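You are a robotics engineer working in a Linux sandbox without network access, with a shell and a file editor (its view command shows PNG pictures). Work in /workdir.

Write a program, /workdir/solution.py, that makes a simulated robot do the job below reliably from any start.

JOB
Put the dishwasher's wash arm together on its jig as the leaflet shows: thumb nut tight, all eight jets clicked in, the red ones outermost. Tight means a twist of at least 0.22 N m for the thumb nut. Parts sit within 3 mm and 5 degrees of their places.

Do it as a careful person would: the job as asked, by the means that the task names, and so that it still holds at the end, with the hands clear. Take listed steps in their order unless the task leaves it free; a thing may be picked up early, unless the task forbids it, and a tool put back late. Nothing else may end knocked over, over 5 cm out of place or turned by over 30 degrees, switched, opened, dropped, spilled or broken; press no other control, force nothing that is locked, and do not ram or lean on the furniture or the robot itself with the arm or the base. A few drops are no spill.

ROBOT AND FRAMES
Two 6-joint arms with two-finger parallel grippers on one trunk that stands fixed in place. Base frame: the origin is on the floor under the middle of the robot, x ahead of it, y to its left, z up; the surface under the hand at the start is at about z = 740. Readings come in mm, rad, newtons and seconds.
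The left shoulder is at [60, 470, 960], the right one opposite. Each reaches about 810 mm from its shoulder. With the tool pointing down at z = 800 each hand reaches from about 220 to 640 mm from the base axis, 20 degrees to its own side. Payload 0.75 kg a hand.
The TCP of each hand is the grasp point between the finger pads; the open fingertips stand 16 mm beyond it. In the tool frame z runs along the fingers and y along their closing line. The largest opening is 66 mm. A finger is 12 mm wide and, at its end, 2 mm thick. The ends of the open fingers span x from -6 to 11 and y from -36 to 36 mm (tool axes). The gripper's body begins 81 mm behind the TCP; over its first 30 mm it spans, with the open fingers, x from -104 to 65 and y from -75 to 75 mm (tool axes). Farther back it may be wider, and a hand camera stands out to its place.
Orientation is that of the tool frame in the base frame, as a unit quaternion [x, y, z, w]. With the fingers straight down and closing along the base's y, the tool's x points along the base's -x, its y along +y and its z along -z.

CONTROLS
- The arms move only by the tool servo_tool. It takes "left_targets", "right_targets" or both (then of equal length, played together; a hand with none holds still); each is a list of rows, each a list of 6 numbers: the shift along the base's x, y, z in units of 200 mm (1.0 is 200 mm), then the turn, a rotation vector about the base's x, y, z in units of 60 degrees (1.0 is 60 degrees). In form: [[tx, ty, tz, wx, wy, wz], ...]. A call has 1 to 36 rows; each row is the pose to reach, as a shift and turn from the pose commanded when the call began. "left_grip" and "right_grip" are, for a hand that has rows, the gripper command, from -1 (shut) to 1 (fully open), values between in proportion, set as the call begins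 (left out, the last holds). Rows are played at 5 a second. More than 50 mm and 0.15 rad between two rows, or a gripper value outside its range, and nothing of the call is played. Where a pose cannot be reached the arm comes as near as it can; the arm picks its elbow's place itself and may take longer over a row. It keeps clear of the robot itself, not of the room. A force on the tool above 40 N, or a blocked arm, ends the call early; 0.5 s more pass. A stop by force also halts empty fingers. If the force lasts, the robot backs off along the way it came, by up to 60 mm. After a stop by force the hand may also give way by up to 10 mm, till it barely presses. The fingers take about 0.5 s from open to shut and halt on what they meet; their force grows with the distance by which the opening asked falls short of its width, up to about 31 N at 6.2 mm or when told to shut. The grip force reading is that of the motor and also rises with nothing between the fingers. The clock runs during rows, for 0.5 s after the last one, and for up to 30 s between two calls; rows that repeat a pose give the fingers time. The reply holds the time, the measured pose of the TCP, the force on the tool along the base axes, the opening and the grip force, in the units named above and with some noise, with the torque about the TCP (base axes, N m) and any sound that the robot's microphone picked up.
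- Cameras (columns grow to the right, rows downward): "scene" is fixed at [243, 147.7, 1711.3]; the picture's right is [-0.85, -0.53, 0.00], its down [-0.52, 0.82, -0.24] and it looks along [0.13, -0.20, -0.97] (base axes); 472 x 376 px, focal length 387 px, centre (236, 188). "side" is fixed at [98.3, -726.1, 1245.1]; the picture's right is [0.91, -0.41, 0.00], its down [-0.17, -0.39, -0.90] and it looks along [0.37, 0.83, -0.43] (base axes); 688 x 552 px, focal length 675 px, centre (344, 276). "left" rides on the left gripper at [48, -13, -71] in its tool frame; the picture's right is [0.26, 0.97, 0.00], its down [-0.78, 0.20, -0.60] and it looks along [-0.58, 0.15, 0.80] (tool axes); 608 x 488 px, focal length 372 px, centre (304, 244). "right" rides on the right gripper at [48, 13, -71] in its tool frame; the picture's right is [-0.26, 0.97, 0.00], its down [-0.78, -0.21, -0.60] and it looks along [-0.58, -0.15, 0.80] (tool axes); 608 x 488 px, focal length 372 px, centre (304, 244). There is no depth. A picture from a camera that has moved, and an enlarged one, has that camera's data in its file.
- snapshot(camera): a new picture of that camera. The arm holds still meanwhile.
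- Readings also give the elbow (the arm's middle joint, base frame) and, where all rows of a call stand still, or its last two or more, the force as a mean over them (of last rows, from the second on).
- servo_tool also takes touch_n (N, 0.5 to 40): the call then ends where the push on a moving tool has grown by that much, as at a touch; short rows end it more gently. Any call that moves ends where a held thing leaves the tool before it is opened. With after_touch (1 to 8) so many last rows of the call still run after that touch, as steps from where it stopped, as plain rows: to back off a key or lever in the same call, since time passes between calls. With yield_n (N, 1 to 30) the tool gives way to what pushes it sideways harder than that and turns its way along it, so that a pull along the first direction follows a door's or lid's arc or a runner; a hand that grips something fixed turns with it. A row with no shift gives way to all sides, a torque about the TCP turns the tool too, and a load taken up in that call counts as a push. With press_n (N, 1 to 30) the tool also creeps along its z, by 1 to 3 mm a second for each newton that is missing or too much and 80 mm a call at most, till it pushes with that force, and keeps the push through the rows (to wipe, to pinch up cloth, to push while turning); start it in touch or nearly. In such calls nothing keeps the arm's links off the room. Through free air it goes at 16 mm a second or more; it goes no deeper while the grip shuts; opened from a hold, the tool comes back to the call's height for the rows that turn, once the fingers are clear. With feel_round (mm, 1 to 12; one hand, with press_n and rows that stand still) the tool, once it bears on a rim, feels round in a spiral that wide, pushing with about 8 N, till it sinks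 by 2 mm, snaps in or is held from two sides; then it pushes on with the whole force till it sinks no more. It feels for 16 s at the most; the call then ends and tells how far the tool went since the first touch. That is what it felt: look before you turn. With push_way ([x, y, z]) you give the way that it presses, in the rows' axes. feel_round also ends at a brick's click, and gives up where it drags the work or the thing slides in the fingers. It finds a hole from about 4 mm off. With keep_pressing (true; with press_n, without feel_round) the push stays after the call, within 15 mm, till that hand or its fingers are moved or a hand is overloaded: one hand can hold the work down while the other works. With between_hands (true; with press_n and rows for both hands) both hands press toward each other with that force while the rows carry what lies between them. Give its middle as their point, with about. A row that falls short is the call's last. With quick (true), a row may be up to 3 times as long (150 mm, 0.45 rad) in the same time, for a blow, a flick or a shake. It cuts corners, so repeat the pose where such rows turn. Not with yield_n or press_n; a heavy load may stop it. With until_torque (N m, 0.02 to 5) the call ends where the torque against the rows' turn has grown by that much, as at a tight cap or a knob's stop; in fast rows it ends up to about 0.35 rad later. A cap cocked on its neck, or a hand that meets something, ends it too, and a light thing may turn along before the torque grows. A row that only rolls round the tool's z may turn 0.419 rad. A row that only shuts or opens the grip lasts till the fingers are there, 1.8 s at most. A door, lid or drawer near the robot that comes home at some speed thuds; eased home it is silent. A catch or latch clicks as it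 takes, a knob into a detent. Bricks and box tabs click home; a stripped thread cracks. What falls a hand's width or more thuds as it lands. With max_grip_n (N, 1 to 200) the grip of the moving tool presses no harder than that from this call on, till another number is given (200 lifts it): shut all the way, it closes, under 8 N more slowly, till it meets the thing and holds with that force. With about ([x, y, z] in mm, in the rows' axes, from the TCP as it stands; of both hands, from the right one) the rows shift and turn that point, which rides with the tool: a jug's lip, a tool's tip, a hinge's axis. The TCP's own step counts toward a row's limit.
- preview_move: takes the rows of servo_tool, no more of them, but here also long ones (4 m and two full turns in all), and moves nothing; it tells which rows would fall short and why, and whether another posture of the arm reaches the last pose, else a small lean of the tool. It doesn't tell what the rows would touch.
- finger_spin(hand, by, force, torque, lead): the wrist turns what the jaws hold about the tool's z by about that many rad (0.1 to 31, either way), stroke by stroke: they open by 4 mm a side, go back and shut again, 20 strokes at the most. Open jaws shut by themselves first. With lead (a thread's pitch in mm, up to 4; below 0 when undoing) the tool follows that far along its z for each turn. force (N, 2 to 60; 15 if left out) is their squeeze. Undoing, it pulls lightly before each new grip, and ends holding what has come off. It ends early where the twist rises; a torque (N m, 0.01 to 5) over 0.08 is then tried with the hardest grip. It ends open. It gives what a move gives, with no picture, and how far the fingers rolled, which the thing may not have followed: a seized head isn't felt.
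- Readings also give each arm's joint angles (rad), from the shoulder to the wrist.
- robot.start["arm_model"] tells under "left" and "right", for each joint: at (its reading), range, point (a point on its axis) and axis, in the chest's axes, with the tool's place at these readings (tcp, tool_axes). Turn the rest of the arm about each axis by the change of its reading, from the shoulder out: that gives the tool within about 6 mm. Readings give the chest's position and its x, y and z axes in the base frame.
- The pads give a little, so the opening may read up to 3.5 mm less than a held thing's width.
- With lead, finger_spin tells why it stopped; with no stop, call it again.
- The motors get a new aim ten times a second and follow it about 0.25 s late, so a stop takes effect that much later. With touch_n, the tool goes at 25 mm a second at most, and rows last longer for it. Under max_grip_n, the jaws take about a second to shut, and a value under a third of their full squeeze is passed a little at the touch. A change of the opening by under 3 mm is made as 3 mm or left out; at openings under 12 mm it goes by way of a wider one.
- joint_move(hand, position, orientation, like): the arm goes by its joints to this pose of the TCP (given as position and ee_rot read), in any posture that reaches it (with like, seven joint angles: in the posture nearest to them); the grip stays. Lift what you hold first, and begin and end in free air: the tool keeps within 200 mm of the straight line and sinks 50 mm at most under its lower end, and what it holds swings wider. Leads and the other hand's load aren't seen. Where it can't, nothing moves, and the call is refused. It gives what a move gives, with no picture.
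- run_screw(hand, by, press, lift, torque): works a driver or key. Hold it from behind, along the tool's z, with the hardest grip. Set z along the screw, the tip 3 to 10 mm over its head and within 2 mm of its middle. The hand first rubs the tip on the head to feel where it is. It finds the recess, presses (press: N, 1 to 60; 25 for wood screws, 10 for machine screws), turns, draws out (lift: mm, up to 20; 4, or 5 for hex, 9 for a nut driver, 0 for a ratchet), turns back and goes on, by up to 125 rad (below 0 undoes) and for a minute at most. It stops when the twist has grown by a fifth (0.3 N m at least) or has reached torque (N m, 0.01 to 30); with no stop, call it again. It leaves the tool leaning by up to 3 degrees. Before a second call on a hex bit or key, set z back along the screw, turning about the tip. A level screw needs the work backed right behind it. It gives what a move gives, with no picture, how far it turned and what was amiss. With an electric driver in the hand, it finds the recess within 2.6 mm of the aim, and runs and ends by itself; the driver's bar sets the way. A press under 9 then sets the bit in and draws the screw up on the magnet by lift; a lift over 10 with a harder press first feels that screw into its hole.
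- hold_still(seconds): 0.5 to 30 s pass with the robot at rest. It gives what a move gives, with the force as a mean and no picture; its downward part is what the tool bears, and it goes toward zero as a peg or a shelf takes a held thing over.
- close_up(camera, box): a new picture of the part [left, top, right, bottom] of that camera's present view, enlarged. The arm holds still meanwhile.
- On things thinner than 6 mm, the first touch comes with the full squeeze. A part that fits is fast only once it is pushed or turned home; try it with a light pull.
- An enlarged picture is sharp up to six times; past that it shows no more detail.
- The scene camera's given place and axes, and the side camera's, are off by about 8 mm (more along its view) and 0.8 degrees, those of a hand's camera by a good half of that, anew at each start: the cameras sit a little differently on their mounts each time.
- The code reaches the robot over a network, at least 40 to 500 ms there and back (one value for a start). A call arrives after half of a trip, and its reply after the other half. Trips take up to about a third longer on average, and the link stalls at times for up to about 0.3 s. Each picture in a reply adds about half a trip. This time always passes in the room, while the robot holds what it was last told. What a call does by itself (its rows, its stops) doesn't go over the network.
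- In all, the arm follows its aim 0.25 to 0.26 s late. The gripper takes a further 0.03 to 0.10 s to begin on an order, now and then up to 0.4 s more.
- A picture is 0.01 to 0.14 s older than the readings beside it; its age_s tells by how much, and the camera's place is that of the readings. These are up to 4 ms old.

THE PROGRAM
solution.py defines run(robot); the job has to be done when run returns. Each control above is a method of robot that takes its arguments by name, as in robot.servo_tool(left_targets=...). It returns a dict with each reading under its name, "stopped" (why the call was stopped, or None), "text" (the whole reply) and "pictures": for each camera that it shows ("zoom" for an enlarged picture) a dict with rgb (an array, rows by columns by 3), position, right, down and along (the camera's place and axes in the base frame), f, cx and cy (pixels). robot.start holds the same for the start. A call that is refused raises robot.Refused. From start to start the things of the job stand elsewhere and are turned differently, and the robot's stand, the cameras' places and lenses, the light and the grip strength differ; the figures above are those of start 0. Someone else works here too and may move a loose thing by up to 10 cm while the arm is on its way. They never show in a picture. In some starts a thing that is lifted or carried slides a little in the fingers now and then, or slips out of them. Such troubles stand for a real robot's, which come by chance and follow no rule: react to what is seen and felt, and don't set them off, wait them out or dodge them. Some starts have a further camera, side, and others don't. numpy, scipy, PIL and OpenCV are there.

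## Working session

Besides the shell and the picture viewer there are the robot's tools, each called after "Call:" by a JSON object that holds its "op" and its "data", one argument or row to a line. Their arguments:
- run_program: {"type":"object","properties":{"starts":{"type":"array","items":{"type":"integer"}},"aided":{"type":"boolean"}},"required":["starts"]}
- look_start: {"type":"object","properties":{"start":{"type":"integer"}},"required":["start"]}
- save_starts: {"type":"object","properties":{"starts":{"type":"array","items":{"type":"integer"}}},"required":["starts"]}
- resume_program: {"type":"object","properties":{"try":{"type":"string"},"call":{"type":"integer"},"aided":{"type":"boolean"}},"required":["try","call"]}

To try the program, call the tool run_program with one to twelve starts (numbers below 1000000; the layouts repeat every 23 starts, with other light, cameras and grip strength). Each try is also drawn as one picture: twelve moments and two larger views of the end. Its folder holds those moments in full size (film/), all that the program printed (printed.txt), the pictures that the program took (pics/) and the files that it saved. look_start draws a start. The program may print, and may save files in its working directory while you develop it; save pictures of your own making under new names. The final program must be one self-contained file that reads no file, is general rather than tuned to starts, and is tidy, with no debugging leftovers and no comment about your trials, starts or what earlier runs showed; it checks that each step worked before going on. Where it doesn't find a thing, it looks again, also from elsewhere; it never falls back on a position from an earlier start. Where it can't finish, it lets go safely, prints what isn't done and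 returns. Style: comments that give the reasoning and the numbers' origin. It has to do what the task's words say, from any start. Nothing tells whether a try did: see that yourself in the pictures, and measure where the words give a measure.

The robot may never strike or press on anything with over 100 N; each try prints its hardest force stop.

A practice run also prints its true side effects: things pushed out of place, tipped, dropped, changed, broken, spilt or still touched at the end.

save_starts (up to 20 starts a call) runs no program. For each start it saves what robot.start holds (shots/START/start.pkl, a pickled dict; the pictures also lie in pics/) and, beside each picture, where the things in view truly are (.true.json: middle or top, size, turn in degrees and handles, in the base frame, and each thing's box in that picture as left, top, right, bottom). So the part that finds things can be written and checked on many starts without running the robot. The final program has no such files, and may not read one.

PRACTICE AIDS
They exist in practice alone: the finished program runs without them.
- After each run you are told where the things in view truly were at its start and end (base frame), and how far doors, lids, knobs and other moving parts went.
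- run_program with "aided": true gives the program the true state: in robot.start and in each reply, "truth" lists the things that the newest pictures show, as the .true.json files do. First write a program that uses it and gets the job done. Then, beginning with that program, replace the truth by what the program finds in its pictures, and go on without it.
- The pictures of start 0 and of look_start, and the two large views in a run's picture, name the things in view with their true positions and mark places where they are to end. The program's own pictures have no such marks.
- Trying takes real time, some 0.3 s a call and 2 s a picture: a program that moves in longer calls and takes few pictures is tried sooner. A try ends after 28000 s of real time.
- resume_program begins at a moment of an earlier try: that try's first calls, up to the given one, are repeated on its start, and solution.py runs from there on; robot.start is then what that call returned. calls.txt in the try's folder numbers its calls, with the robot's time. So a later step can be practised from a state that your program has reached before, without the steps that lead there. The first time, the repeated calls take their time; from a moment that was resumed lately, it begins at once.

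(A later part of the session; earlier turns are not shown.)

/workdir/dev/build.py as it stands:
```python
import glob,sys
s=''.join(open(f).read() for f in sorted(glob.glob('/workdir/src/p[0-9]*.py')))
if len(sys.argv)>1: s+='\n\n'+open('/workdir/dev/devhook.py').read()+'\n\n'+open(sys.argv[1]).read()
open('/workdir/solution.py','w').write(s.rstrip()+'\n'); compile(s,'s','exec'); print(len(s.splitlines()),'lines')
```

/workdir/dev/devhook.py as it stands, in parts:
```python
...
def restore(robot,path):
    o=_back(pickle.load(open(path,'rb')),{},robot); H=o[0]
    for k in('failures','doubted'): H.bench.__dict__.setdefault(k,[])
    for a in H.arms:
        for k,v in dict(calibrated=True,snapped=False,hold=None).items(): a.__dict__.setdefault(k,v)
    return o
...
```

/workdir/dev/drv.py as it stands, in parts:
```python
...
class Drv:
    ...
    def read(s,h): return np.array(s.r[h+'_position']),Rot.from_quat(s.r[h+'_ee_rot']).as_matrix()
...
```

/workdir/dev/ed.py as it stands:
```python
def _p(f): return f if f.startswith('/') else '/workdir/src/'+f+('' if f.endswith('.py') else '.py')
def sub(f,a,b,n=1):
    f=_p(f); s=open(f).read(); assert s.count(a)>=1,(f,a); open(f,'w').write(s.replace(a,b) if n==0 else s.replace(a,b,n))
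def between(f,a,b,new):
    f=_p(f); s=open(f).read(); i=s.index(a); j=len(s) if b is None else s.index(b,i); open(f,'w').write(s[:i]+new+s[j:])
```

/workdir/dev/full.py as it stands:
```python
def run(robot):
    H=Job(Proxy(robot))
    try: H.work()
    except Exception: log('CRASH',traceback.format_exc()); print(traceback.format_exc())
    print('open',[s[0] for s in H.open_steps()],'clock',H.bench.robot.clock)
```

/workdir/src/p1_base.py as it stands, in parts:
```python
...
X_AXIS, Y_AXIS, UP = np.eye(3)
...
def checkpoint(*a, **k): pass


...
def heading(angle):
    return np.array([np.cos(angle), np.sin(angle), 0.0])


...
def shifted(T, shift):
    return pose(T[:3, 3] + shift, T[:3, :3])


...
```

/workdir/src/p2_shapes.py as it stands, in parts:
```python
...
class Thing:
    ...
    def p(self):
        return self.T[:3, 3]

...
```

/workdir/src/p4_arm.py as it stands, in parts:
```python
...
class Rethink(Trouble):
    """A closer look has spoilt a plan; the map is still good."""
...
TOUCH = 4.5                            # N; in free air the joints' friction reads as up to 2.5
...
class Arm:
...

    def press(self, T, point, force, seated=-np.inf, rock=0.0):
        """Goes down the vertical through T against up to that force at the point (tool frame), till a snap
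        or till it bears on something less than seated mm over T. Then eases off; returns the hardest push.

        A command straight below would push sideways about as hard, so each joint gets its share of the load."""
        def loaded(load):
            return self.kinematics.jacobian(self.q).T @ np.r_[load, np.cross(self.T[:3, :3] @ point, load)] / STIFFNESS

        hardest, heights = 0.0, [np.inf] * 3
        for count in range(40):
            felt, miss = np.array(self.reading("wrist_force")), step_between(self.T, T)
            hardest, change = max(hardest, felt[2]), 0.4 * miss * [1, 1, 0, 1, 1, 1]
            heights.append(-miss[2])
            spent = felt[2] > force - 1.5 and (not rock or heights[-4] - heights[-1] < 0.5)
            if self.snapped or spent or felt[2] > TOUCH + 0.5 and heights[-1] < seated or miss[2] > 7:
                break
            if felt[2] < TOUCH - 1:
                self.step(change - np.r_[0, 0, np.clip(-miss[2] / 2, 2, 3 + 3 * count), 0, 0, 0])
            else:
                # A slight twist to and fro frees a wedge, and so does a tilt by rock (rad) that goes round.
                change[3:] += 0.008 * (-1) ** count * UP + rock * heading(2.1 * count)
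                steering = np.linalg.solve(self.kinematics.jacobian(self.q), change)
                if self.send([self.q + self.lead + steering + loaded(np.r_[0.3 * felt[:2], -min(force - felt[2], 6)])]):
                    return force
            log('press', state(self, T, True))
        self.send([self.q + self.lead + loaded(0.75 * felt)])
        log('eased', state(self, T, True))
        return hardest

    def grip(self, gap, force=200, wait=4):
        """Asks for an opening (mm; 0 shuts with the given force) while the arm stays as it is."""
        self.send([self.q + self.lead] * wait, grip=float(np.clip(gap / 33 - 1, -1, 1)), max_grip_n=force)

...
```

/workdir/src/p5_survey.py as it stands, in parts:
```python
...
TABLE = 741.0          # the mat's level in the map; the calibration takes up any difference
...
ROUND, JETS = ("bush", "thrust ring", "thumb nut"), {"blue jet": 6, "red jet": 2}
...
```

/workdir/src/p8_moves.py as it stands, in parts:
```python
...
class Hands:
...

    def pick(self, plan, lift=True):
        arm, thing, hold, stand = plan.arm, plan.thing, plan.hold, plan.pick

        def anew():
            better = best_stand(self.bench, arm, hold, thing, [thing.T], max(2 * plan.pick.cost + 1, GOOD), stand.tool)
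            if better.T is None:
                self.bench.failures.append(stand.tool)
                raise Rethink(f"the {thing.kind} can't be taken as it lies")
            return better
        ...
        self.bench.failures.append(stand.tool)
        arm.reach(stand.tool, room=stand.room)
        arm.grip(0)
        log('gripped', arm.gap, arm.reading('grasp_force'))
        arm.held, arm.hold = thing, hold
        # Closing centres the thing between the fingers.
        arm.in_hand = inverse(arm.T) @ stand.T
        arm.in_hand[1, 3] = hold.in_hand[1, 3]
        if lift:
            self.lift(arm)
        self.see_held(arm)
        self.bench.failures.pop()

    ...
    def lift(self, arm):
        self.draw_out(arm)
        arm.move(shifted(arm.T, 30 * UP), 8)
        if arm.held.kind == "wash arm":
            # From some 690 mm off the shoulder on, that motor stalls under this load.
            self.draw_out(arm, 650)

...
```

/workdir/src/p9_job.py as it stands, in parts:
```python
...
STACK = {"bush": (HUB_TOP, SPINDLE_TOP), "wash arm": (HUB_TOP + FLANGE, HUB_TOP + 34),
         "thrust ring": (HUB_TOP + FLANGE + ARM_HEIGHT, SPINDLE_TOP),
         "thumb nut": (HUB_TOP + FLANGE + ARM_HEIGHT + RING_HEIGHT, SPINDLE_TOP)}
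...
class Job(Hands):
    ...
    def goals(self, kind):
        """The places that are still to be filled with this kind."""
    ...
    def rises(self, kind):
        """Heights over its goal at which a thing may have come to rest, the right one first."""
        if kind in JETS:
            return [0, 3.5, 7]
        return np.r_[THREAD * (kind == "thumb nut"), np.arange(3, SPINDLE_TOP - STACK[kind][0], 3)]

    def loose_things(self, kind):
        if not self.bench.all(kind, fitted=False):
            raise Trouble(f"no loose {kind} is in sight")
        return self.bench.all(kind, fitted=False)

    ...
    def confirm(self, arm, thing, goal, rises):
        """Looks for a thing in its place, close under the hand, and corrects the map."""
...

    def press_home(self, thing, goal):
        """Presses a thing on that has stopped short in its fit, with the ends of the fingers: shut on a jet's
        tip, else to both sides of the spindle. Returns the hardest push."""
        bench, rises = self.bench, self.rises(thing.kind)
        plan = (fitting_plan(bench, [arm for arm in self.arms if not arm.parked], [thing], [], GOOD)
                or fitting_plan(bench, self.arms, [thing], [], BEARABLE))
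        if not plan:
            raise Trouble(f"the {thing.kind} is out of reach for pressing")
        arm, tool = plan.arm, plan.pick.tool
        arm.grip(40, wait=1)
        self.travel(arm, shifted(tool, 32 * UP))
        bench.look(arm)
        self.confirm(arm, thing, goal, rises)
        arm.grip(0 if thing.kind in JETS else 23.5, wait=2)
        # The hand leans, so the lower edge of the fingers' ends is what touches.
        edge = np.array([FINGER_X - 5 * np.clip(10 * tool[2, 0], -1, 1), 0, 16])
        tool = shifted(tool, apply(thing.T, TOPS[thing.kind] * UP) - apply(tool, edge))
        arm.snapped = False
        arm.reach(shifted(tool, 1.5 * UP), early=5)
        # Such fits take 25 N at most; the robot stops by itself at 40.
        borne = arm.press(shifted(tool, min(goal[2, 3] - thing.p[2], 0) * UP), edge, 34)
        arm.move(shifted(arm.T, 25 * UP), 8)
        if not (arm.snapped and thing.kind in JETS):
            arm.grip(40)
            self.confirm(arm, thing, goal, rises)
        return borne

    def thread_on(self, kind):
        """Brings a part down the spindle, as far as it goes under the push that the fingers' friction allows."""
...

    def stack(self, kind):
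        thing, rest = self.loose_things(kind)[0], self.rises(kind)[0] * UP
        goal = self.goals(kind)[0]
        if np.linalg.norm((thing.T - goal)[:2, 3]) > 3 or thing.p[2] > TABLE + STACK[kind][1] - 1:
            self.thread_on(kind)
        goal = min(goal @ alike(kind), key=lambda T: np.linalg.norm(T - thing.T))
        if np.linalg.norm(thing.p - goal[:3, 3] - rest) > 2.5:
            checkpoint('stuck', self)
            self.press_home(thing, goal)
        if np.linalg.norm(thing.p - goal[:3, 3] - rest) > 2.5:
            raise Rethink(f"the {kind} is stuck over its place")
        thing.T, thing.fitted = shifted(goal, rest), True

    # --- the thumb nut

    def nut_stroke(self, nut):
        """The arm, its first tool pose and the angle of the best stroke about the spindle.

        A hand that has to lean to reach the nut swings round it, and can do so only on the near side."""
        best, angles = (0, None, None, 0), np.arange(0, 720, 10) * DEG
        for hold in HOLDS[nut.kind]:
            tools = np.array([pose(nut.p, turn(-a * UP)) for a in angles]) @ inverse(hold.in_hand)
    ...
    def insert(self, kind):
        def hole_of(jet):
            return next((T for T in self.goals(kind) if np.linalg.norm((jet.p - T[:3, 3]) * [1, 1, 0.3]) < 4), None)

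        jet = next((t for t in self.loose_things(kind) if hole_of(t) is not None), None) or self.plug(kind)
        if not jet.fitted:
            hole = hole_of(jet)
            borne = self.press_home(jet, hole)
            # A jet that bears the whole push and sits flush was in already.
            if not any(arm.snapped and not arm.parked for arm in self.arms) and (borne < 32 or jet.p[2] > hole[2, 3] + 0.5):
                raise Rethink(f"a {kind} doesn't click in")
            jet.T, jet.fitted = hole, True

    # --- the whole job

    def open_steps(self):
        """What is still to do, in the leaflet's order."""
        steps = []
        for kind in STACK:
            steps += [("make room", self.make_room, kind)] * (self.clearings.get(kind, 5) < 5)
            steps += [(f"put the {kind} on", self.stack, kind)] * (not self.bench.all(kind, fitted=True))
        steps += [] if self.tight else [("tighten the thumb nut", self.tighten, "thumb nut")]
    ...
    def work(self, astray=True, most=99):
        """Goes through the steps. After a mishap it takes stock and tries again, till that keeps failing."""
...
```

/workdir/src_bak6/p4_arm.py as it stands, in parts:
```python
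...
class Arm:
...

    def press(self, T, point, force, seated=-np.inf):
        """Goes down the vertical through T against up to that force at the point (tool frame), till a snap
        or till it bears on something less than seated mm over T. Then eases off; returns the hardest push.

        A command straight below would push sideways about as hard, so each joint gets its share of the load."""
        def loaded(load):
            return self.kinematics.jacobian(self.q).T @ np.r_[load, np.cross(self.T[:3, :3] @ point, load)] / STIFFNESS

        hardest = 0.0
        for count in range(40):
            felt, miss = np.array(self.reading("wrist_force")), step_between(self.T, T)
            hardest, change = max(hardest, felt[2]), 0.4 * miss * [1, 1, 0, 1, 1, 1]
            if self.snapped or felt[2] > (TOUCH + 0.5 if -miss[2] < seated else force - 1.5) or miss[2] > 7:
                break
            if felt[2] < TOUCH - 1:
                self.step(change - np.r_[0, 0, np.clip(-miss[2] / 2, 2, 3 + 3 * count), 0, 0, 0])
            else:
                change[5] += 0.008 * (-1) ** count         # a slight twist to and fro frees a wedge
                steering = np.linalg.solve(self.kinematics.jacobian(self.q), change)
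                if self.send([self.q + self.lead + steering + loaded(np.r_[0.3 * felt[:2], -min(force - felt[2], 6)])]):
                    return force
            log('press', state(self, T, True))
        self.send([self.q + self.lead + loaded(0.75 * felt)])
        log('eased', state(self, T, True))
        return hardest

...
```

```bash
cd /workdir && python - <<'E'
import sys; sys.path.insert(0,'dev')
from ed import *
sub('p9_job','''    def press_home(self, thing, goal):
        """Presses a thing on that has stopped short in its fit, with the ends of the fingers: shut on a jet's
        tip, else to both sides of the spindle. Returns the hardest push."""
''','''    def press_home(self, thing, goal, within):
        """Presses on a thing that has stopped short in its fit, with the ends of the fingers: shut on a jet's
        tip, else to both sides of the spindle. It is home if it clicks, or bears all within so many mm of goal."""
''')
sub('p9_job','''        if not (arm.snapped and thing.kind in JETS):
            arm.grip(40)
            self.confirm(arm, thing, goal, rises)
        return borne
''','''        if not (arm.snapped and thing.kind in JETS):
            arm.grip(40)
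            self.confirm(arm, thing, goal, rises)
            if borne < 32 or thing.p[2] > goal[2, 3] + within:
                raise Rethink(f"the {thing.kind} doesn't go home")
''')
between('p9_job',"    def stack(self, kind):","    # --- the thumb nut",'''    def stack(self, kind):
        thing, goal = self.loose_things(kind)[0], shifted(self.goals(kind)[0], self.rises(kind)[0] * UP)
        if np.linalg.norm((thing.T - goal)[:2, 3]) > 3 or thing.p[2] > TABLE + STACK[kind][1] - 1:
            self.thread_on(kind)
        if thing.p[2] > goal[2, 3] + 2.5:
            checkpoint('stuck', self)
            self.press_home(thing, self.goals(kind)[0], 2.5 + self.rises(kind)[0])
        thing.T, thing.fitted = goal, True

''')
between('p9_job',"        if not jet.fitted:\n            hole = hole_of(jet)","    # --- the whole job",'''        if not jet.fitted:
            hole = hole_of(jet)
            self.press_home(jet, hole, 0.5)
            jet.T, jet.fitted = hole, True

''')
sub('p4_arm',"def press(self, T, point, force, seated=-np.inf, rock=0.0):","def press(self, T, point, force, seated=-np.inf):")
sub('p4_arm',"""        hardest, heights = 0.0, [np.inf] * 3
""","""        hardest = 0.0
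""")
sub('p4_arm',"""            heights.append(-miss[2])
            spent = felt[2] > force - 1.5 and (not rock or heights[-4] - heights[-1] < 0.5)
            if self.snapped or spent or felt[2] > TOUCH + 0.5 and heights[-1] < seated or miss[2] > 7:
""","""            if self.snapped or felt[2] > (TOUCH + 0.5 if -miss[2] < seated else force - 1.5) or miss[2] > 7:
""")
sub('p4_arm',"""                # A slight twist to and fro frees a wedge, and so does a tilt by rock (rad) that goes round.
                change[3:] += 0.008 * (-1) ** count * UP + rock * heading(2.1 * count)
""","""                change[3:] += 0.008 * (-1) ** count * UP       # a slight twist to and fro frees a wedge
""")
sub('p8_moves',"def pick(self, plan, lift=True):","def pick(self, plan):")
sub('p8_moves',"""        if lift:
            self.lift(arm)
""","""        self.lift(arm)
""")
E
cat > dev/e24.py <<'E'
def run(robot):
    import glob,os
    n=int(open('/workdir/dev/cp.txt').read().split()[1]); r=open('/workdir/dev/cp.txt').read().split()[0]
    H=restore(robot,f'/workdir/runs/{r}/cp{n}.pkl')[0]
    H.work(False,1)
E
echo "031_start29 259" > dev/cp.txt; python dev/build.py dev/e24.py
```

```text
2195 lines
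```

Call:
{"op": "resume_program", "data": {
  "try": "031_start29",
  "call": 259
}}

```text
start 29: the program ran to its end; ended at 433 s after 33 calls; force stops 0; side effects: none; picture: runs/033_start29/film.png
truly, at the start (base frame, mm): bearing bush middle [396.0, 49.0, 758.0], turned 75.0 degrees; wash arm middle [624.0, 126.0, 755.0], turned -93.0 degrees; thrust ring middle [480.0, -146.0, 747.0], turned -51.0 degrees; thumb nut middle [516.0, -82.0, 750.0], turned 173.0 degrees; blue jet middle [482.0, 217.0, 750.0], turned -109.0 degrees; blue jet middle [307.0, 209.0, 748.0], turned 64.0 degrees; blue jet middle [424.0, -121.0, 750.0], turned -37.0 degrees; red jet middle [540.0, 130.0, 756.0], turned 71.0 degrees; blue jet middle [700.0, 185.0, 748.0], turned 138.0 degrees; blue jet middle [424.0, -21.0, 750.0], turned 112.0 degrees; blue jet middle [465.0, 247.0, 750.0], turned -63.0 degrees; red jet middle [368.0, -50.0, 750.0], turned 78.0 degrees; jet drainer middle [394.0, 177.0, 749.0], turned -90.0 degrees
truly, at the end (base frame, mm): bearing bush middle [520.0, 90.0, 788.0], turned 90.0 degrees; wash arm middle [519.0, 91.0, 794.0], turned -90.0 degrees; thrust ring middle [480.0, -146.0, 747.0], turned -51.0 degrees; thumb nut middle [516.0, -82.0, 750.0], turned 173.0 degrees; blue jet middle [482.0, 217.0, 750.0], turned -109.0 degrees; blue jet middle [307.0, 209.0, 748.0], turned 64.0 degrees; blue jet middle [424.0, -121.0, 750.0], turned -37.0 degrees; red jet middle [493.0, 307.0, 750.0], turned -30.0 degrees; blue jet middle [700.0, 185.0, 748.0], turned 138.0 degrees; blue jet middle [424.0, -21.0, 750.0], turned 112.0 degrees; blue jet middle [465.0, 247.0, 750.0], turned -63.0 degrees; red jet middle [368.0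, -50.0, 750.0], turned 78.0 degrees
```

```bash
cd /workdir && dev/L 033_start29 | grep -v ' r \[' | sed 's/ lead.*//' | cut -c1-150
```

```text
 309 CHECKPOINT stuck call 259 clock 374.80
 318 #001 look left unsure 0.004 score 0.77 [0.18 -0.27 0.39 0.03 -0.01 -0.05]
 319 #002 in place wash arm 0.65 [-0.66 0.24 11.58] 1.68
 325 reach 7 [0.63 -0.89 0.4 -0.16 -0.11 0.26]
 326 press off [-0.45 -0.11 12.25] tilt 0.2 F [-0.5 -0.1 1.1] M [0.06 0.06 -0.03]
 327 press off [1.02 -1.16 10.98] tilt 0.5 F [0.2 -0.1 9.9] M [0.09 0.25 -0.05]
 329 press off [1. -1.37 10.57] tilt 0.6 F [0. 1.2 13.3] M [-0.06 0.07 -0.04]
 330 press off [0.82 -0.95 9.51] tilt 0.5 F [4.3 -3.6 16.9] M [-0.06 0.05 0.01]
 332 press off [0.84 -1.07 9.11] tilt 0.5 F [4.5 -2.6 21.] M [0.04 0.1 0.]
 334 press off [0.52 -0.84 9.1] tilt 0.4 F [-0.8 -1.8 19.6] M [-0.17 -0.26 0.07]
 335 press off [0.56 -0.84 8.62] tilt 0.3 F [3.2 -3.1 24.5] M [-0.11 -0.23 0.01]
 337 press off [-0.97 -0.41 6.5] tilt 0.2 F [2.1 -3.8 25.4] M [-0.19 -0.31 0.09]
 339 press off [-1.48 -0.05 5.84] tilt 0.4 F [4.7 -6. 28.5] M [-0.03 -0.1 -0.05]
 341 press off [-2.49 0.66 -0.51] tilt 0.9 F [4.2 -4.3 36.] M [-0.01 0. -0.14]
 343 eased off [-2.59 0.7 0.15] tilt 0.9 F [-8.9 6.5 18.2] M [0.04 -0.01 0.]
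 348 #003 in place wash arm 0.86 [-0.99 -0.2 1.21] 0.73
 348 CHECKPOINT DONE put the wash arm on call 287 clock 417.80
```

```bash
cd /workdir && python - <<'E'
import sys; sys.path.insert(0,'dev')
from ed import *
sub('p9_job','''            if borne < 32 or thing.p[2] > goal[2, 3] + within:
''','''            if borne < 32 or thing.p[2] > goal[2, 3] + within:
                bench.failures.append(plan.pick.tool)
''')
E
python dev/build.py dev/full.py
```

```text
2196 lines
```

Call:
{"op": "run_program", "data": {
  "starts": [25,29,30,46,47,48,49,50,51,52,53,54]
}}

```text
start 25: the program ran to its end; ended at 3249 s after 1609 calls; force stops 0; side effects: none; picture: runs/034_start25/film.png
truly, at the start (base frame, mm): bearing bush middle [292.0, 270.0, 758.0], turned 41.0 degrees; wash arm middle [577.0, 77.0, 755.0], turned 104.0 degrees; thrust ring middle [320.0, -193.0, 747.0], turned -54.0 degrees; thumb nut middle [336.0, -48.0, 750.0], turned -167.0 degrees; blue jet middle [430.0, 175.0, 750.0], turned -174.0 degrees; blue jet middle [474.0, 68.0, 756.0], turned -85.0 degrees; blue jet middle [401.0, -16.0, 750.0], turned 115.0 degrees; red jet middle [478.0, 197.0, 750.0], turned -65.0 degrees; blue jet middle [430.0, 61.0, 751.0], turned 174.0 degrees; blue jet middle [284.0, -55.0, 750.0], turned 36.0 degrees; blue jet middle [522.0, -121.0, 750.0], turned 4.0 degrees; red jet middle [450.0, 256.0, 748.0], turned -137.0 degrees; jet drainer middle [345.0, 110.0, 749.0], turned -90.0 degrees; scrap tray middle [385.0, 350.0, 756.0], turned -90.0 degrees; knurled nut middle [475.0, 495.0, 890.0], turned -90.0 degrees; spray guard middle [475.0, 495.0, 872.0], turned -90.0 degrees
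truly, at the end (base frame, mm): bearing bush middle [470.0, -10.0, 788.0], turned -166.0 degrees; wash arm middle [469.0, -9.0, 793.0], turned 90.0 degrees; thrust ring middle [470.0, -10.0, 813.0], turned -174.0 degrees; thumb nut middle [470.0, -10.0, 828.0], turned 132.0 degrees; blue jet middle [469.0, 109.0, 802.0], turned 100.0 degrees; blue jet middle [474.0, 68.0, 756.0], turned -85.0 degrees; blue jet middle [470.0, -55.0, 802.0], turned -104.0 degrees; red jet middle [478.0, 197.0, 750.0], turned -65.0 degrees; blue jet middle [469.0, 73.0, 802.0], turned 76.0 degrees; blue jet middle [470.0, -91.0, 802.0], turned -82.0 degrees; blue jet middle [470.0, -127.0, 802.0], turned -173.0 degrees; red jet middle [450.0, 256.0, 748.0], turned -137.0 degrees; jet drainer middle [345.0, 110.0, 749.0], turned -90.0 degrees
open ['click in a blue jet', 'click in a red jet', 'click in a red jet'] clock 3248.4

start 29: the program ran to its end; ended at 1567 s after 928 calls; force stops 1, the hardest at 40 N; side effects: none; picture: runs/034_start29/film.png
truly, at the start (base frame, mm): bearing bush middle [396.0, 49.0, 758.0], turned 75.0 degrees; wash arm middle [624.0, 126.0, 755.0], turned -93.0 degrees; thrust ring middle [480.0, -146.0, 747.0], turned -51.0 degrees; thumb nut middle [516.0, -82.0, 750.0], turned 173.0 degrees; blue jet middle [482.0, 217.0, 750.0], turned -109.0 degrees; blue jet middle [307.0, 209.0, 748.0], turned 64.0 degrees; blue jet middle [424.0, -121.0, 750.0], turned -37.0 degrees; red jet middle [540.0, 130.0, 756.0], turned 71.0 degrees; blue jet middle [700.0, 185.0, 748.0], turned 138.0 degrees; blue jet middle [424.0, -21.0, 750.0], turned 112.0 degrees; blue jet middle [465.0, 247.0, 750.0], turned -63.0 degrees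; red jet middle [368.0, -50.0, 750.0], turned 78.0 degrees; jet drainer middle [394.0, 177.0, 749.0], turned -90.0 degrees
truly, at the end (base frame, mm): bearing bush middle [520.0, 90.0, 788.0], turned 89.0 degrees; wash arm middle [519.0, 90.0, 793.0], turned -90.0 degrees; thrust ring middle [520.0, 90.0, 813.0], turned 2.0 degrees; thumb nut middle [520.0, 90.0, 828.0], turned 147.0 degrees; blue jet middle [520.0, 172.0, 802.0], turned -87.0 degrees; blue jet middle [519.0, 8.0, 802.0], turned -165.0 degrees; blue jet middle [519.0, -28.0, 802.0], turned -104.0 degrees; red jet middle [520.0, 244.0, 802.0], turned 115.0 degrees; blue jet middle [520.0, 136.0, 802.0], turned 56.0 degrees; blue jet middle [519.0, 44.0, 802.0], turned -114.0 degrees; blue jet middle [520.0, 208.0, 802.0], turned 63.0 degrees; red jet middle [519.0, -64.0, 802.0], turned -101.0 degrees
open [] clock 1566.9

start 30: the program ran to its end; ended at 1591 s after 945 calls; force stops 1, the hardest at 46 N; side effects: none; picture: runs/034_start30/film.png
truly, at the start (base frame, mm): bearing bush middle [410.0, 51.0, 758.0], turned -32.0 degrees; wash arm middle [634.0, 233.0, 755.0], turned 99.0 degrees; thrust ring middle [349.0, 64.0, 747.0], turned -32.0 degrees; thumb nut middle [344.0, 0.0, 750.0], turned 63.0 degrees; blue jet middle [488.0, 86.0, 756.0], turned 130.0 degrees; blue jet middle [467.0, 6.0, 750.0], turned -146.0 degrees; blue jet middle [324.0, -146.0, 750.0], turned -64.0 degrees; red jet middle [510.0, 225.0, 750.0], turned 61.0 degrees; blue jet middle [454.0, 135.0, 750.0], turned 9.0 degrees; blue jet middle [519.0, -76.0, 750.0], turned -138.0 degrees; blue jet middle [552.0, 110.0, 756.0], turned 33.0 degrees; red jet middle [318.0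, 250.0, 750.0], turned -69.0 degrees; jet drainer middle [395.0, 210.0, 749.0], turned -90.0 degrees
truly, at the end (base frame, mm): bearing bush middle [520.0, 90.0, 788.0], turned -16.0 degrees; wash arm middle [520.0, 91.0, 793.0], turned 90.0 degrees; thrust ring middle [520.0, 90.0, 813.0], turned 43.0 degrees; thumb nut middle [520.0, 90.0, 828.0], turned 150.0 degrees; blue jet middle [519.0, 173.0, 802.0], turned 162.0 degrees; blue jet middle [520.0, 45.0, 802.0], turned 125.0 degrees; blue jet middle [520.0, -27.0, 802.0], turned -113.0 degrees; red jet middle [519.0, 245.0, 802.0], turned 48.0 degrees; blue jet middle [520.0, 9.0, 802.0], turned 178.0 degrees; blue jet middle [519.0, 209.0, 802.0], turned 92.0 degrees; blue jet middle [520.0, 136.0, 801.0], turned 70.0 degrees; red jet middle [520.0, -63.0, 802.0], turned -92.0 degrees
open [] clock 1591.2

start 46: the program ran to its end; ended at 1350 s after 821 calls; force stops 0; side effects: none; picture: runs/034_start46/film.png
truly, at the start (base frame, mm): bearing bush middle [457.0, -252.0, 758.0], turned -45.0 degrees; wash arm middle [554.0, -67.0, 755.0], turned -92.0 degrees; thrust ring middle [356.0, -177.0, 747.0], turned 94.0 degrees; thumb nut middle [362.0, -240.0, 750.0], turned -140.0 degrees; blue jet middle [426.0, 111.0, 750.0], turned 167.0 degrees; blue jet middle [387.0, -91.0, 750.0], turned 94.0 degrees; blue jet middle [460.0, -135.0, 756.0], turned -19.0 degrees; red jet middle [467.0, 152.0, 750.0], turned 12.0 degrees; blue jet middle [251.0, 144.0, 748.0], turned -174.0 degrees; blue jet middle [360.0, 181.0, 750.0], turned 163.0 degrees; blue jet middle [328.0, -112.0, 750.0], turned -147.0 degrees; red jet middle [335.0, -64.0, 750.0], turned 75.0 degrees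; jet drainer middle [345.0, 60.0, 749.0], turned -90.0 degrees; scrap tray middle [385.0, 300.0, 756.0], turned -90.0 degrees; knurled nut middle [475.0, 445.0, 890.0], turned -90.0 degrees; spray guard middle [475.0, 445.0, 872.0], turned -90.0 degrees
truly, at the end (base frame, mm): bearing bush middle [470.0, -60.0, 788.0], turned -61.0 degrees; wash arm middle [470.0, -59.0, 793.0], turned -90.0 degrees; thrust ring middle [470.0, -60.0, 813.0], turned 32.0 degrees; thumb nut middle [470.0, -60.0, 828.0], turned 143.0 degrees; blue jet middle [471.0, 23.0, 802.0], turned 77.0 degrees; blue jet middle [470.0, -141.0, 802.0], turned -79.0 degrees; blue jet middle [460.0, -135.0, 756.0], turned -19.0 degrees; red jet middle [467.0, 152.0, 750.0], turned 12.0 degrees; blue jet middle [470.0, -13.0, 802.0], turned -163.0 degrees; blue jet middle [471.0, 59.0, 802.0], turned 77.0 degrees; blue jet middle [470.0, -177.0, 802.0], turned -105.0 degrees; red jet middle [335.0, -64.0, 750.0], turned 75.0 degrees
open ['click in a blue jet', 'click in a red jet', 'click in a red jet'] clock 1350.2

start 47: the program ran to its end; ended at 1250 s after 808 calls; force stops 0; side effects: none; picture: runs/034_start47/film.png
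truly, at the start (base frame, mm): bearing bush middle [292.0, 89.0, 758.0], turned 17.0 degrees; wash arm middle [584.0, 283.0, 755.0], turned -92.0 degrees; thrust ring middle [357.0, 127.0, 747.0], turned 19.0 degrees; thumb nut middle [298.0, -61.0, 750.0], turned -36.0 degrees; blue jet middle [369.0, -21.0, 750.0], turned 97.0 degrees; blue jet middle [376.0, 66.0, 750.0], turned 141.0 degrees; blue jet middle [482.0, 61.0, 756.0], turned 131.0 degrees; red jet middle [430.0, 319.0, 750.0], turned -33.0 degrees; blue jet middle [530.0, 326.0, 750.0], turned -157.0 degrees; blue jet middle [497.0, 405.0, 749.0], turned -92.0 degrees; blue jet middle [625.0, 42.0, 750.0], turned 25.0 degrees; red jet middle [441.0, -25.0, 750.0], turned 44.0 degrees; jet drainer middle [345.0, 260.0, 749.0], turned -90.0 degrees; scrap tray middle [385.0, 500.0, 756.0], turned -90.0 degrees; knurled nut middle [475.0, 645.0, 890.0], turned -90.0 degrees; spray guard middle [475.0, 645.0, 872.0], turned -90.0 degrees
truly, at the end (base frame, mm): bearing bush middle [470.0, 140.0, 788.0], turned 91.0 degrees; wash arm middle [470.0, 141.0, 793.0], turned -90.0 degrees; thrust ring middle [470.0, 140.0, 813.0], turned 64.0 degrees; thumb nut middle [470.0, 140.0, 828.0], turned -9.0 degrees; blue jet middle [470.0, 59.0, 802.0], turned -137.0 degrees; blue jet middle [470.0, 23.0, 802.0], turned 169.0 degrees; blue jet middle [469.0, 259.0, 802.0], turned 103.0 degrees; red jet middle [469.0, 295.0, 802.0], turned 101.0 degrees; blue jet middle [470.0, 95.0, 802.0], turned 167.0 degrees; blue jet middle [469.0, 187.0, 802.0], turned 169.0 degrees; blue jet middle [469.0, 223.0, 802.0], turned 57.0 degrees; red jet middle [470.0, -13.0, 802.0], turned -148.0 degrees; jet drainer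 middle [345.0, 260.0, 749.0], turned -90.0 degrees
open [] clock 1250.0

start 48: the program ran to its end; ended at 1410 s after 964 calls; force stops 0; side effects: none; picture: runs/034_start48/film.png
truly, at the start (base frame, mm): bearing bush middle [292.0, 270.0, 758.0], turned 41.0 degrees; wash arm middle [577.0, 77.0, 755.0], turned 104.0 degrees; thrust ring middle [320.0, -193.0, 747.0], turned -54.0 degrees; thumb nut middle [336.0, -48.0, 750.0], turned -167.0 degrees; blue jet middle [430.0, 175.0, 750.0], turned -174.0 degrees; blue jet middle [474.0, 68.0, 756.0], turned -85.0 degrees; blue jet middle [401.0, -16.0, 750.0], turned 115.0 degrees; red jet middle [478.0, 197.0, 750.0], turned -65.0 degrees; blue jet middle [430.0, 61.0, 751.0], turned 174.0 degrees; blue jet middle [284.0, -55.0, 750.0], turned 36.0 degrees; blue jet middle [522.0, -121.0, 750.0], turned 4.0 degrees; red jet middle [450.0, 256.0, 748.0], turned -137.0 degrees; jet drainer middle [345.0, 110.0, 749.0], turned -90.0 degrees; scrap tray middle [385.0, 350.0, 756.0], turned -90.0 degrees; knurled nut middle [475.0, 495.0, 890.0], turned -90.0 degrees; spray guard middle [475.0, 495.0, 872.0], turned -90.0 degrees
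truly, at the end (base frame, mm): bearing bush middle [470.0, -10.0, 788.0], turned -165.0 degrees; wash arm middle [469.0, -10.0, 793.0], turned 90.0 degrees; thrust ring middle [470.0, -10.0, 813.0], turned -174.0 degrees; thumb nut middle [470.0, -10.0, 828.0], turned 130.0 degrees; blue jet middle [469.0, 72.0, 802.0], turned 102.0 degrees; blue jet middle [469.0, 108.0, 802.0], turned 76.0 degrees; blue jet middle [469.0, -56.0, 802.0], turned -103.0 degrees; red jet middle [469.0, 144.0, 802.0], turned 100.0 degrees; blue jet middle [469.0, 36.0, 802.0], turned 100.0 degrees; blue jet middle [469.0, -92.0, 802.0], turned -79.0 degrees; blue jet middle [469.0, -128.0, 802.0], turned -170.0 degrees; red jet middle [469.0, -164.0, 802.0], turned -78.0 degrees
open [] clock 1410.3

start 49: the program ran to its end; ended at 1381 s after 931 calls; force stops 0; side effects: none; picture: runs/034_start49/film.png
truly, at the start (base frame, mm): bearing bush middle [372.0, -122.0, 758.0], turned -64.0 degrees; wash arm middle [625.0, 74.0, 755.0], turned -99.0 degrees; thrust ring middle [346.0, -9.0, 747.0], turned 160.0 degrees; thumb nut middle [428.0, 56.0, 750.0], turned 65.0 degrees; blue jet middle [328.0, 297.0, 750.0], turned 21.0 degrees; blue jet middle [533.0, 331.0, 750.0], turned -129.0 degrees; blue jet middle [318.0, -101.0, 750.0], turned -103.0 degrees; red jet middle [464.0, 118.0, 750.0], turned 165.0 degrees; blue jet middle [423.0, -32.0, 750.0], turned 174.0 degrees; blue jet middle [361.0, 70.0, 750.0], turned 88.0 degrees; blue jet middle [501.0, 242.0, 750.0], turned 87.0 degrees; red jet middle [330.0, 349.0, 749.0], turned 56.0 degrees; jet drainer middle [395.0, 210.0, 749.0], turned -90.0 degrees; scrap tray middle [435.0, 450.0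, 756.0], turned -90.0 degrees
truly, at the end (base frame, mm): bearing bush middle [520.0, 90.0, 788.0], turned -59.0 degrees; wash arm middle [520.0, 90.0, 793.0], turned -90.0 degrees; thrust ring middle [520.0, 90.0, 813.0], turned -125.0 degrees; thumb nut middle [520.0, 90.0, 828.0], turned 72.0 degrees; blue jet middle [520.0, 136.0, 802.0], turned 106.0 degrees; blue jet middle [519.0, 8.0, 802.0], turned 167.0 degrees; blue jet middle [520.0, 172.0, 802.0], turned 112.0 degrees; red jet middle [519.0, -64.0, 802.0], turned -115.0 degrees; blue jet middle [520.0, 44.0, 802.0], turned -169.0 degrees; blue jet middle [519.0, -28.0, 802.0], turned -104.0 degrees; blue jet middle [520.0, 208.0, 802.0], turned 93.0 degrees; red jet middle [520.0, 244.0, 802.0], turned 95.0 degrees
open [] clock 1380.7

start 50: the program ran to its end; ended at 1540 s after 858 calls; force stops 0; side effects: none; picture: runs/034_start50/film.png
truly, at the start (base frame, mm): bearing bush middle [395.0, 184.0, 758.0], turned -131.0 degrees; wash arm middle [514.0, 50.0, 755.0], turned -93.0 degrees; thrust ring middle [340.0, -176.0, 747.0], turned -31.0 degrees; thumb nut middle [445.0, -290.0, 750.0], turned -117.0 degrees; blue jet middle [336.0, -122.0, 750.0], turned 11.0 degrees; blue jet middle [342.0, -70.0, 750.0], turned 91.0 degrees; blue jet middle [346.0, 14.0, 750.0], turned -15.0 degrees; red jet middle [505.0, -165.0, 750.0], turned 154.0 degrees; blue jet middle [389.0, -71.0, 756.0], turned 46.0 degrees; blue jet middle [294.0, -158.0, 750.0], turned -86.0 degrees; blue jet middle [451.0, 104.0, 750.0], turned 159.0 degrees; red jet middle [350.0, 78.0, 750.0], turned -83.0 degrees; jet drainer middle [295.0, 60.0, 749.0], turned -90.0 degrees;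 scrap tray middle [335.0, 300.0, 756.0], turned -90.0 degrees; knurled nut middle [425.0, 445.0, 890.0], turned -90.0 degrees; spray guard middle [425.0, 445.0, 872.0], turned -90.0 degrees
truly, at the end (base frame, mm): bearing bush middle [420.0, -60.0, 788.0], turned -105.0 degrees; wash arm middle [420.0, -59.0, 793.0], turned -90.0 degrees; thrust ring middle [420.0, -60.0, 813.0], turned -121.0 degrees; thumb nut middle [420.0, -60.0, 828.0], turned -162.0 degrees; blue jet middle [420.0, -105.0, 802.0], turned -77.0 degrees; blue jet middle [420.0, -13.0, 802.0], turned 168.0 degrees; blue jet middle [420.0, 23.0, 802.0], turned -123.0 degrees; red jet middle [420.0, -213.0, 802.0], turned -63.0 degrees; blue jet middle [420.0, -177.0, 802.0], turned -41.0 degrees; blue jet middle [420.0, -141.0, 802.0], turned -78.0 degrees; blue jet middle [420.0, 59.0, 802.0], turned 78.0 degrees; red jet middle [420.0, 95.0, 802.0], turned 78.0 degrees; jet drainer middle [294.0, 60.0, 749.0], turned -90.0 degrees; scrap tray middle [335.0, 300.0, 756.0], turned -90.0 degrees
open [] clock 1539.7

start 51: the program ran to its end; ended at 1436 s after 874 calls; force stops 0; side effects: none; picture: runs/034_start51/film.png
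truly, at the start (base frame, mm): bearing bush middle [534.0, -47.0, 758.0], turned 52.0 degrees; wash arm middle [595.0, 244.0, 755.0], turned -91.0 degrees; thrust ring middle [406.0, 9.0, 747.0], turned -154.0 degrees; thumb nut middle [375.0, -59.0, 750.0], turned -131.0 degrees; blue jet middle [402.0, 130.0, 750.0], turned 96.0 degrees; blue jet middle [467.0, 239.0, 750.0], turned -105.0 degrees; blue jet middle [332.0, 71.0, 750.0], turned 169.0 degrees; red jet middle [698.0, 128.0, 750.0], turned 52.0 degrees; blue jet middle [643.0, 330.0, 750.0], turned -68.0 degrees; blue jet middle [500.0, 306.0, 750.0], turned 76.0 degrees; blue jet middle [356.0, 141.0, 750.0], turned -178.0 degrees; red jet middle [513.0, 62.0, 756.0], turned -64.0 degrees; jet drainer middle [395.0, 260.0, 749.0], turned -90.0 degrees
truly, at the end (base frame, mm): bearing bush middle [520.0, 140.0, 788.0], turned 104.0 degrees; wash arm middle [519.0, 141.0, 793.0], turned -90.0 degrees; thrust ring middle [520.0, 140.0, 813.0], turned -138.0 degrees; thumb nut middle [520.0, 140.0, 828.0], turned -104.0 degrees; blue jet middle [519.0, 23.0, 802.0], turned -106.0 degrees; blue jet middle [519.0, 59.0, 802.0], turned 167.0 degrees; blue jet middle [519.0, 95.0, 802.0], turned -145.0 degrees; red jet middle [519.0, -13.0, 802.0], turned -163.0 degrees; blue jet middle [519.0, 223.0, 802.0], turned 105.0 degrees; blue jet middle [519.0, 259.0, 802.0], turned -116.0 degrees; blue jet middle [519.0, 187.0, 802.0], turned 106.0 degrees; red jet middle [519.0, 295.0, 802.0], turned 99.0 degrees
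open [] clock 1436.0

start 52: the program ran to its end; ended at 2798 s after 1623 calls; force stops 1, the hardest at 41 N; side effects: none; picture: runs/034_start52/film.png
truly, at the start (base frame, mm): bearing bush middle [396.0, 49.0, 758.0], turned 75.0 degrees; wash arm middle [624.0, 126.0, 755.0], turned -93.0 degrees; thrust ring middle [480.0, -146.0, 747.0], turned -51.0 degrees; thumb nut middle [516.0, -82.0, 750.0], turned 173.0 degrees; blue jet middle [482.0, 217.0, 750.0], turned -109.0 degrees; blue jet middle [307.0, 209.0, 748.0], turned 64.0 degrees; blue jet middle [424.0, -121.0, 750.0], turned -37.0 degrees; red jet middle [540.0, 130.0, 756.0], turned 71.0 degrees; blue jet middle [700.0, 185.0, 748.0], turned 138.0 degrees; blue jet middle [424.0, -21.0, 750.0], turned 112.0 degrees; blue jet middle [465.0, 247.0, 750.0], turned -63.0 degrees; red jet middle [368.0, -50.0, 750.0], turned 78.0 degrees; jet drainer middle [394.0, 177.0, 749.0], turned -90.0 degrees
truly, at the end (base frame, mm): bearing bush middle [520.0, 90.0, 788.0], turned 89.0 degrees; wash arm middle [519.0, 91.0, 793.0], turned -90.0 degrees; thrust ring middle [520.0, 90.0, 813.0], turned 4.0 degrees; thumb nut middle [520.0, 90.0, 828.0], turned 142.0 degrees; blue jet middle [519.0, 137.0, 802.0], turned 105.0 degrees; blue jet middle [519.0, 9.0, 802.0], turned -168.0 degrees; blue jet middle [519.0, -27.0, 802.0], turned -104.0 degrees; red jet middle [540.0, 130.0, 756.0], turned 71.0 degrees; blue jet middle [519.0, 45.0, 802.0], turned 145.0 degrees; blue jet middle [519.0, 173.0, 802.0], turned -176.0 degrees; blue jet middle [519.0, 209.0, 802.0], turned 63.0 degrees; red jet middle [519.0, -63.0, 802.0], turned -105.0 degrees
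open ['click in a red jet'] clock 2798.0

start 53: the program ran to its end; ended at 1353 s after 904 calls; force stops 0; side effects: none; picture: runs/034_start53/film.png
truly, at the start (base frame, mm): bearing bush middle [410.0, 51.0, 758.0], turned -32.0 degrees; wash arm middle [634.0, 233.0, 755.0], turned 99.0 degrees; thrust ring middle [349.0, 64.0, 747.0], turned -32.0 degrees; thumb nut middle [344.0, 0.0, 750.0], turned 63.0 degrees; blue jet middle [488.0, 86.0, 756.0], turned 130.0 degrees; blue jet middle [467.0, 6.0, 750.0], turned -146.0 degrees; blue jet middle [324.0, -146.0, 750.0], turned -64.0 degrees; red jet middle [510.0, 225.0, 750.0], turned 61.0 degrees; blue jet middle [454.0, 135.0, 750.0], turned 9.0 degrees; blue jet middle [519.0, -76.0, 750.0], turned -138.0 degrees; blue jet middle [552.0, 110.0, 756.0], turned 33.0 degrees; red jet middle [318.0, 250.0, 750.0], turned -69.0 degrees; jet drainer middle [395.0, 210.0, 749.0], turned -90.0 degrees; scrap tray middle [435.0, 450.0, 756.0], turned -90.0 degrees
truly, at the end (base frame, mm): bearing bush middle [520.0, 90.0, 788.0], turned -15.0 degrees; wash arm middle [520.0, 90.0, 793.0], turned 90.0 degrees; thrust ring middle [520.0, 90.0, 813.0], turned 43.0 degrees; thumb nut middle [520.0, 90.0, 828.0], turned 150.0 degrees; blue jet middle [520.0, 136.0, 802.0], turned 92.0 degrees; blue jet middle [520.0, 44.0, 802.0], turned 146.0 degrees; blue jet middle [521.0, -28.0, 802.0], turned -104.0 degrees; red jet middle [520.0, 244.0, 802.0], turned 3.0 degrees; blue jet middle [521.0, 8.0, 802.0], turned 178.0 degrees; blue jet middle [520.0, 172.0, 802.0], turned -153.0 degrees; blue jet middle [520.0, 208.0, 802.0], turned 72.0 degrees; red jet middle [521.0,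 -64.0, 802.0], turned -116.0 degrees
open [] clock 1352.5

start 54: the program ran to its end; ended at 1435 s after 836 calls; force stops 1, the hardest at 49 N; side effects: none; picture: runs/034_start54/film.png
truly, at the start (base frame, mm): bearing bush middle [364.0, -162.0, 758.0], turned -150.0 degrees; wash arm middle [630.0, -36.0, 755.0], turned 93.0 degrees; thrust ring middle [524.0, -227.0, 747.0], turned 138.0 degrees; thumb nut middle [344.0, -231.0, 750.0], turned 77.0 degrees; blue jet middle [339.0, -52.0, 750.0], turned -54.0 degrees; blue jet middle [449.0, -60.0, 750.0], turned -85.0 degrees; blue jet middle [313.0, 260.0, 754.0], turned 129.0 degrees; red jet middle [569.0, -160.0, 750.0], turned 90.0 degrees; blue jet middle [429.0, -197.0, 750.0], turned 47.0 degrees; blue jet middle [403.0, -27.0, 750.0], turned -158.0 degrees; blue jet middle [464.0, 179.0, 750.0], turned -75.0 degrees; red jet middle [541.0, 222.0, 750.0], turned 37.0 degrees; jet drainer middle [395.0, 110.0, 749.0], turned -90.0 degrees; scrap tray middle [435.0, 350.0, 756.0], turned -90.0 degrees
truly, at the end (base frame, mm): bearing bush middle [520.0, -10.0, 788.0], turned 151.0 degrees; wash arm middle [521.0, -9.0, 793.0], turned 90.0 degrees; thrust ring middle [520.0, -9.0, 813.0], turned 94.0 degrees; thumb nut middle [520.0, -10.0, 828.0], turned 0.0 degrees; blue jet middle [521.0, -127.0, 802.0], turned -94.0 degrees; blue jet middle [521.0, 72.0, 801.0], turned 139.0 degrees; blue jet middle [313.0, 260.0, 754.0], turned 129.0 degrees; red jet middle [569.0, -160.0, 750.0], turned 90.0 degrees; blue jet middle [521.0, -91.0, 802.0], turned 173.0 degrees; blue jet middle [521.0, -55.0, 802.0], turned -114.0 degrees; blue jet middle [520.0, 109.0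, 802.0], turned -169.0 degrees; red jet middle [541.0, 222.0, 750.0], turned 37.0 degrees
open ['click in a blue jet', 'click in a red jet', 'click in a red jet'] clock 1435.3
```

```bash
cd /workdir; dev/T 034 | cut -c1-140 | head -120
```

```text
== /workdir/runs/034_start25 6 detours, 5 snaps
149 put the wash arm on row 1 steps farther than a row can; nothing moved CRASH Traceback (most recent call last):
682 > blue jet no loose blue jet is in sight 
719 > blue jet a blue jet isn't where it was 
3 807 > blue jet no loose blue jet is in sight 
1053 > blue jet no blue jet can be taken as it lies 
2 1141 > blue jet no loose blue jet is in sight 
== /workdir/runs/034_start29 6 detours, 8 snaps
148 put the wash arm on the wash arm doesn't go home 
179 stopped in row 1 (left hand): the force on the tool passed its limit at 40 N (the readings are from after the stop)
218 put the thumb nut on the thumb nut can't be taken as it lies 
== /workdir/runs/034_start30 9 detours, 8 snaps
41 make room the red jet isn't where it was 
45 make room a red jet isn't where it was 
381 stopped in row 1 (left hand): the force on the tool passed its limit at 46 N (the readings are from after the stop)
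== /workdir/runs/034_start46 5 detours, 5 snaps
8 542 > blue jet no blue jet can be taken as it lies 
== /workdir/runs/034_start47 7 detours, 8 snaps
== /workdir/runs/034_start48 8 detours, 8 snaps
165 put the wash arm on row 1 steps farther than a row can; nothing moved CRASH Traceback (most recent call last):
== /workdir/runs/034_start49 3 detours, 8 snaps
117 put the wash arm on the wash arm doesn't line up with its place 
221 put the thumb nut on the thumb nut isn't where it was 
505 right OOR: row 1 (row 1: the arm can't take that pose from this posture; short by 0.0 mm and 0.052 rad)
660 > red jet a red jet isn't where it was 
== /workdir/runs/034_start50 6 detours, 8 snaps
128 put the wash arm on the left hand's picture doesn't match the map 
192 put the wash arm on row 1 steps farther than a row can; nothing moved CRASH Traceback (most recent call last):
== /workdir/runs/034_start51 5 detours, 8 snaps
88 put the bush on the left hand's picture doesn't match the map 
== /workdir/runs/034_start52 5 detours, 7 snaps
55 put the wash arm on the red jet has been moved 
126 put the wash arm on the wash arm doesn't go home 
150 stopped in row 1 (left hand): the force on the tool passed its limit at 41 N (the readings are from after the stop)
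694 > red jet no red jet can be taken as it lies 
5 782 > red jet no loose red jet is in sight 
1162 > red jet no red jet can be taken as it lies 
1250 > red jet no loose red jet is in sight 
== /workdir/runs/034_start53 7 detours, 8 snaps
== /workdir/runs/034_start54 4 detours, 5 snaps
610 > blue jet row 1 steps farther than a row can; nothing moved CRASH Traceback (most recent call last):
635 stopped in row 1 (left hand): the force on the tool passed its limit at 49 N (the readings are from after the stop)
8 659 > blue jet no blue jet can be taken as it lies 
```

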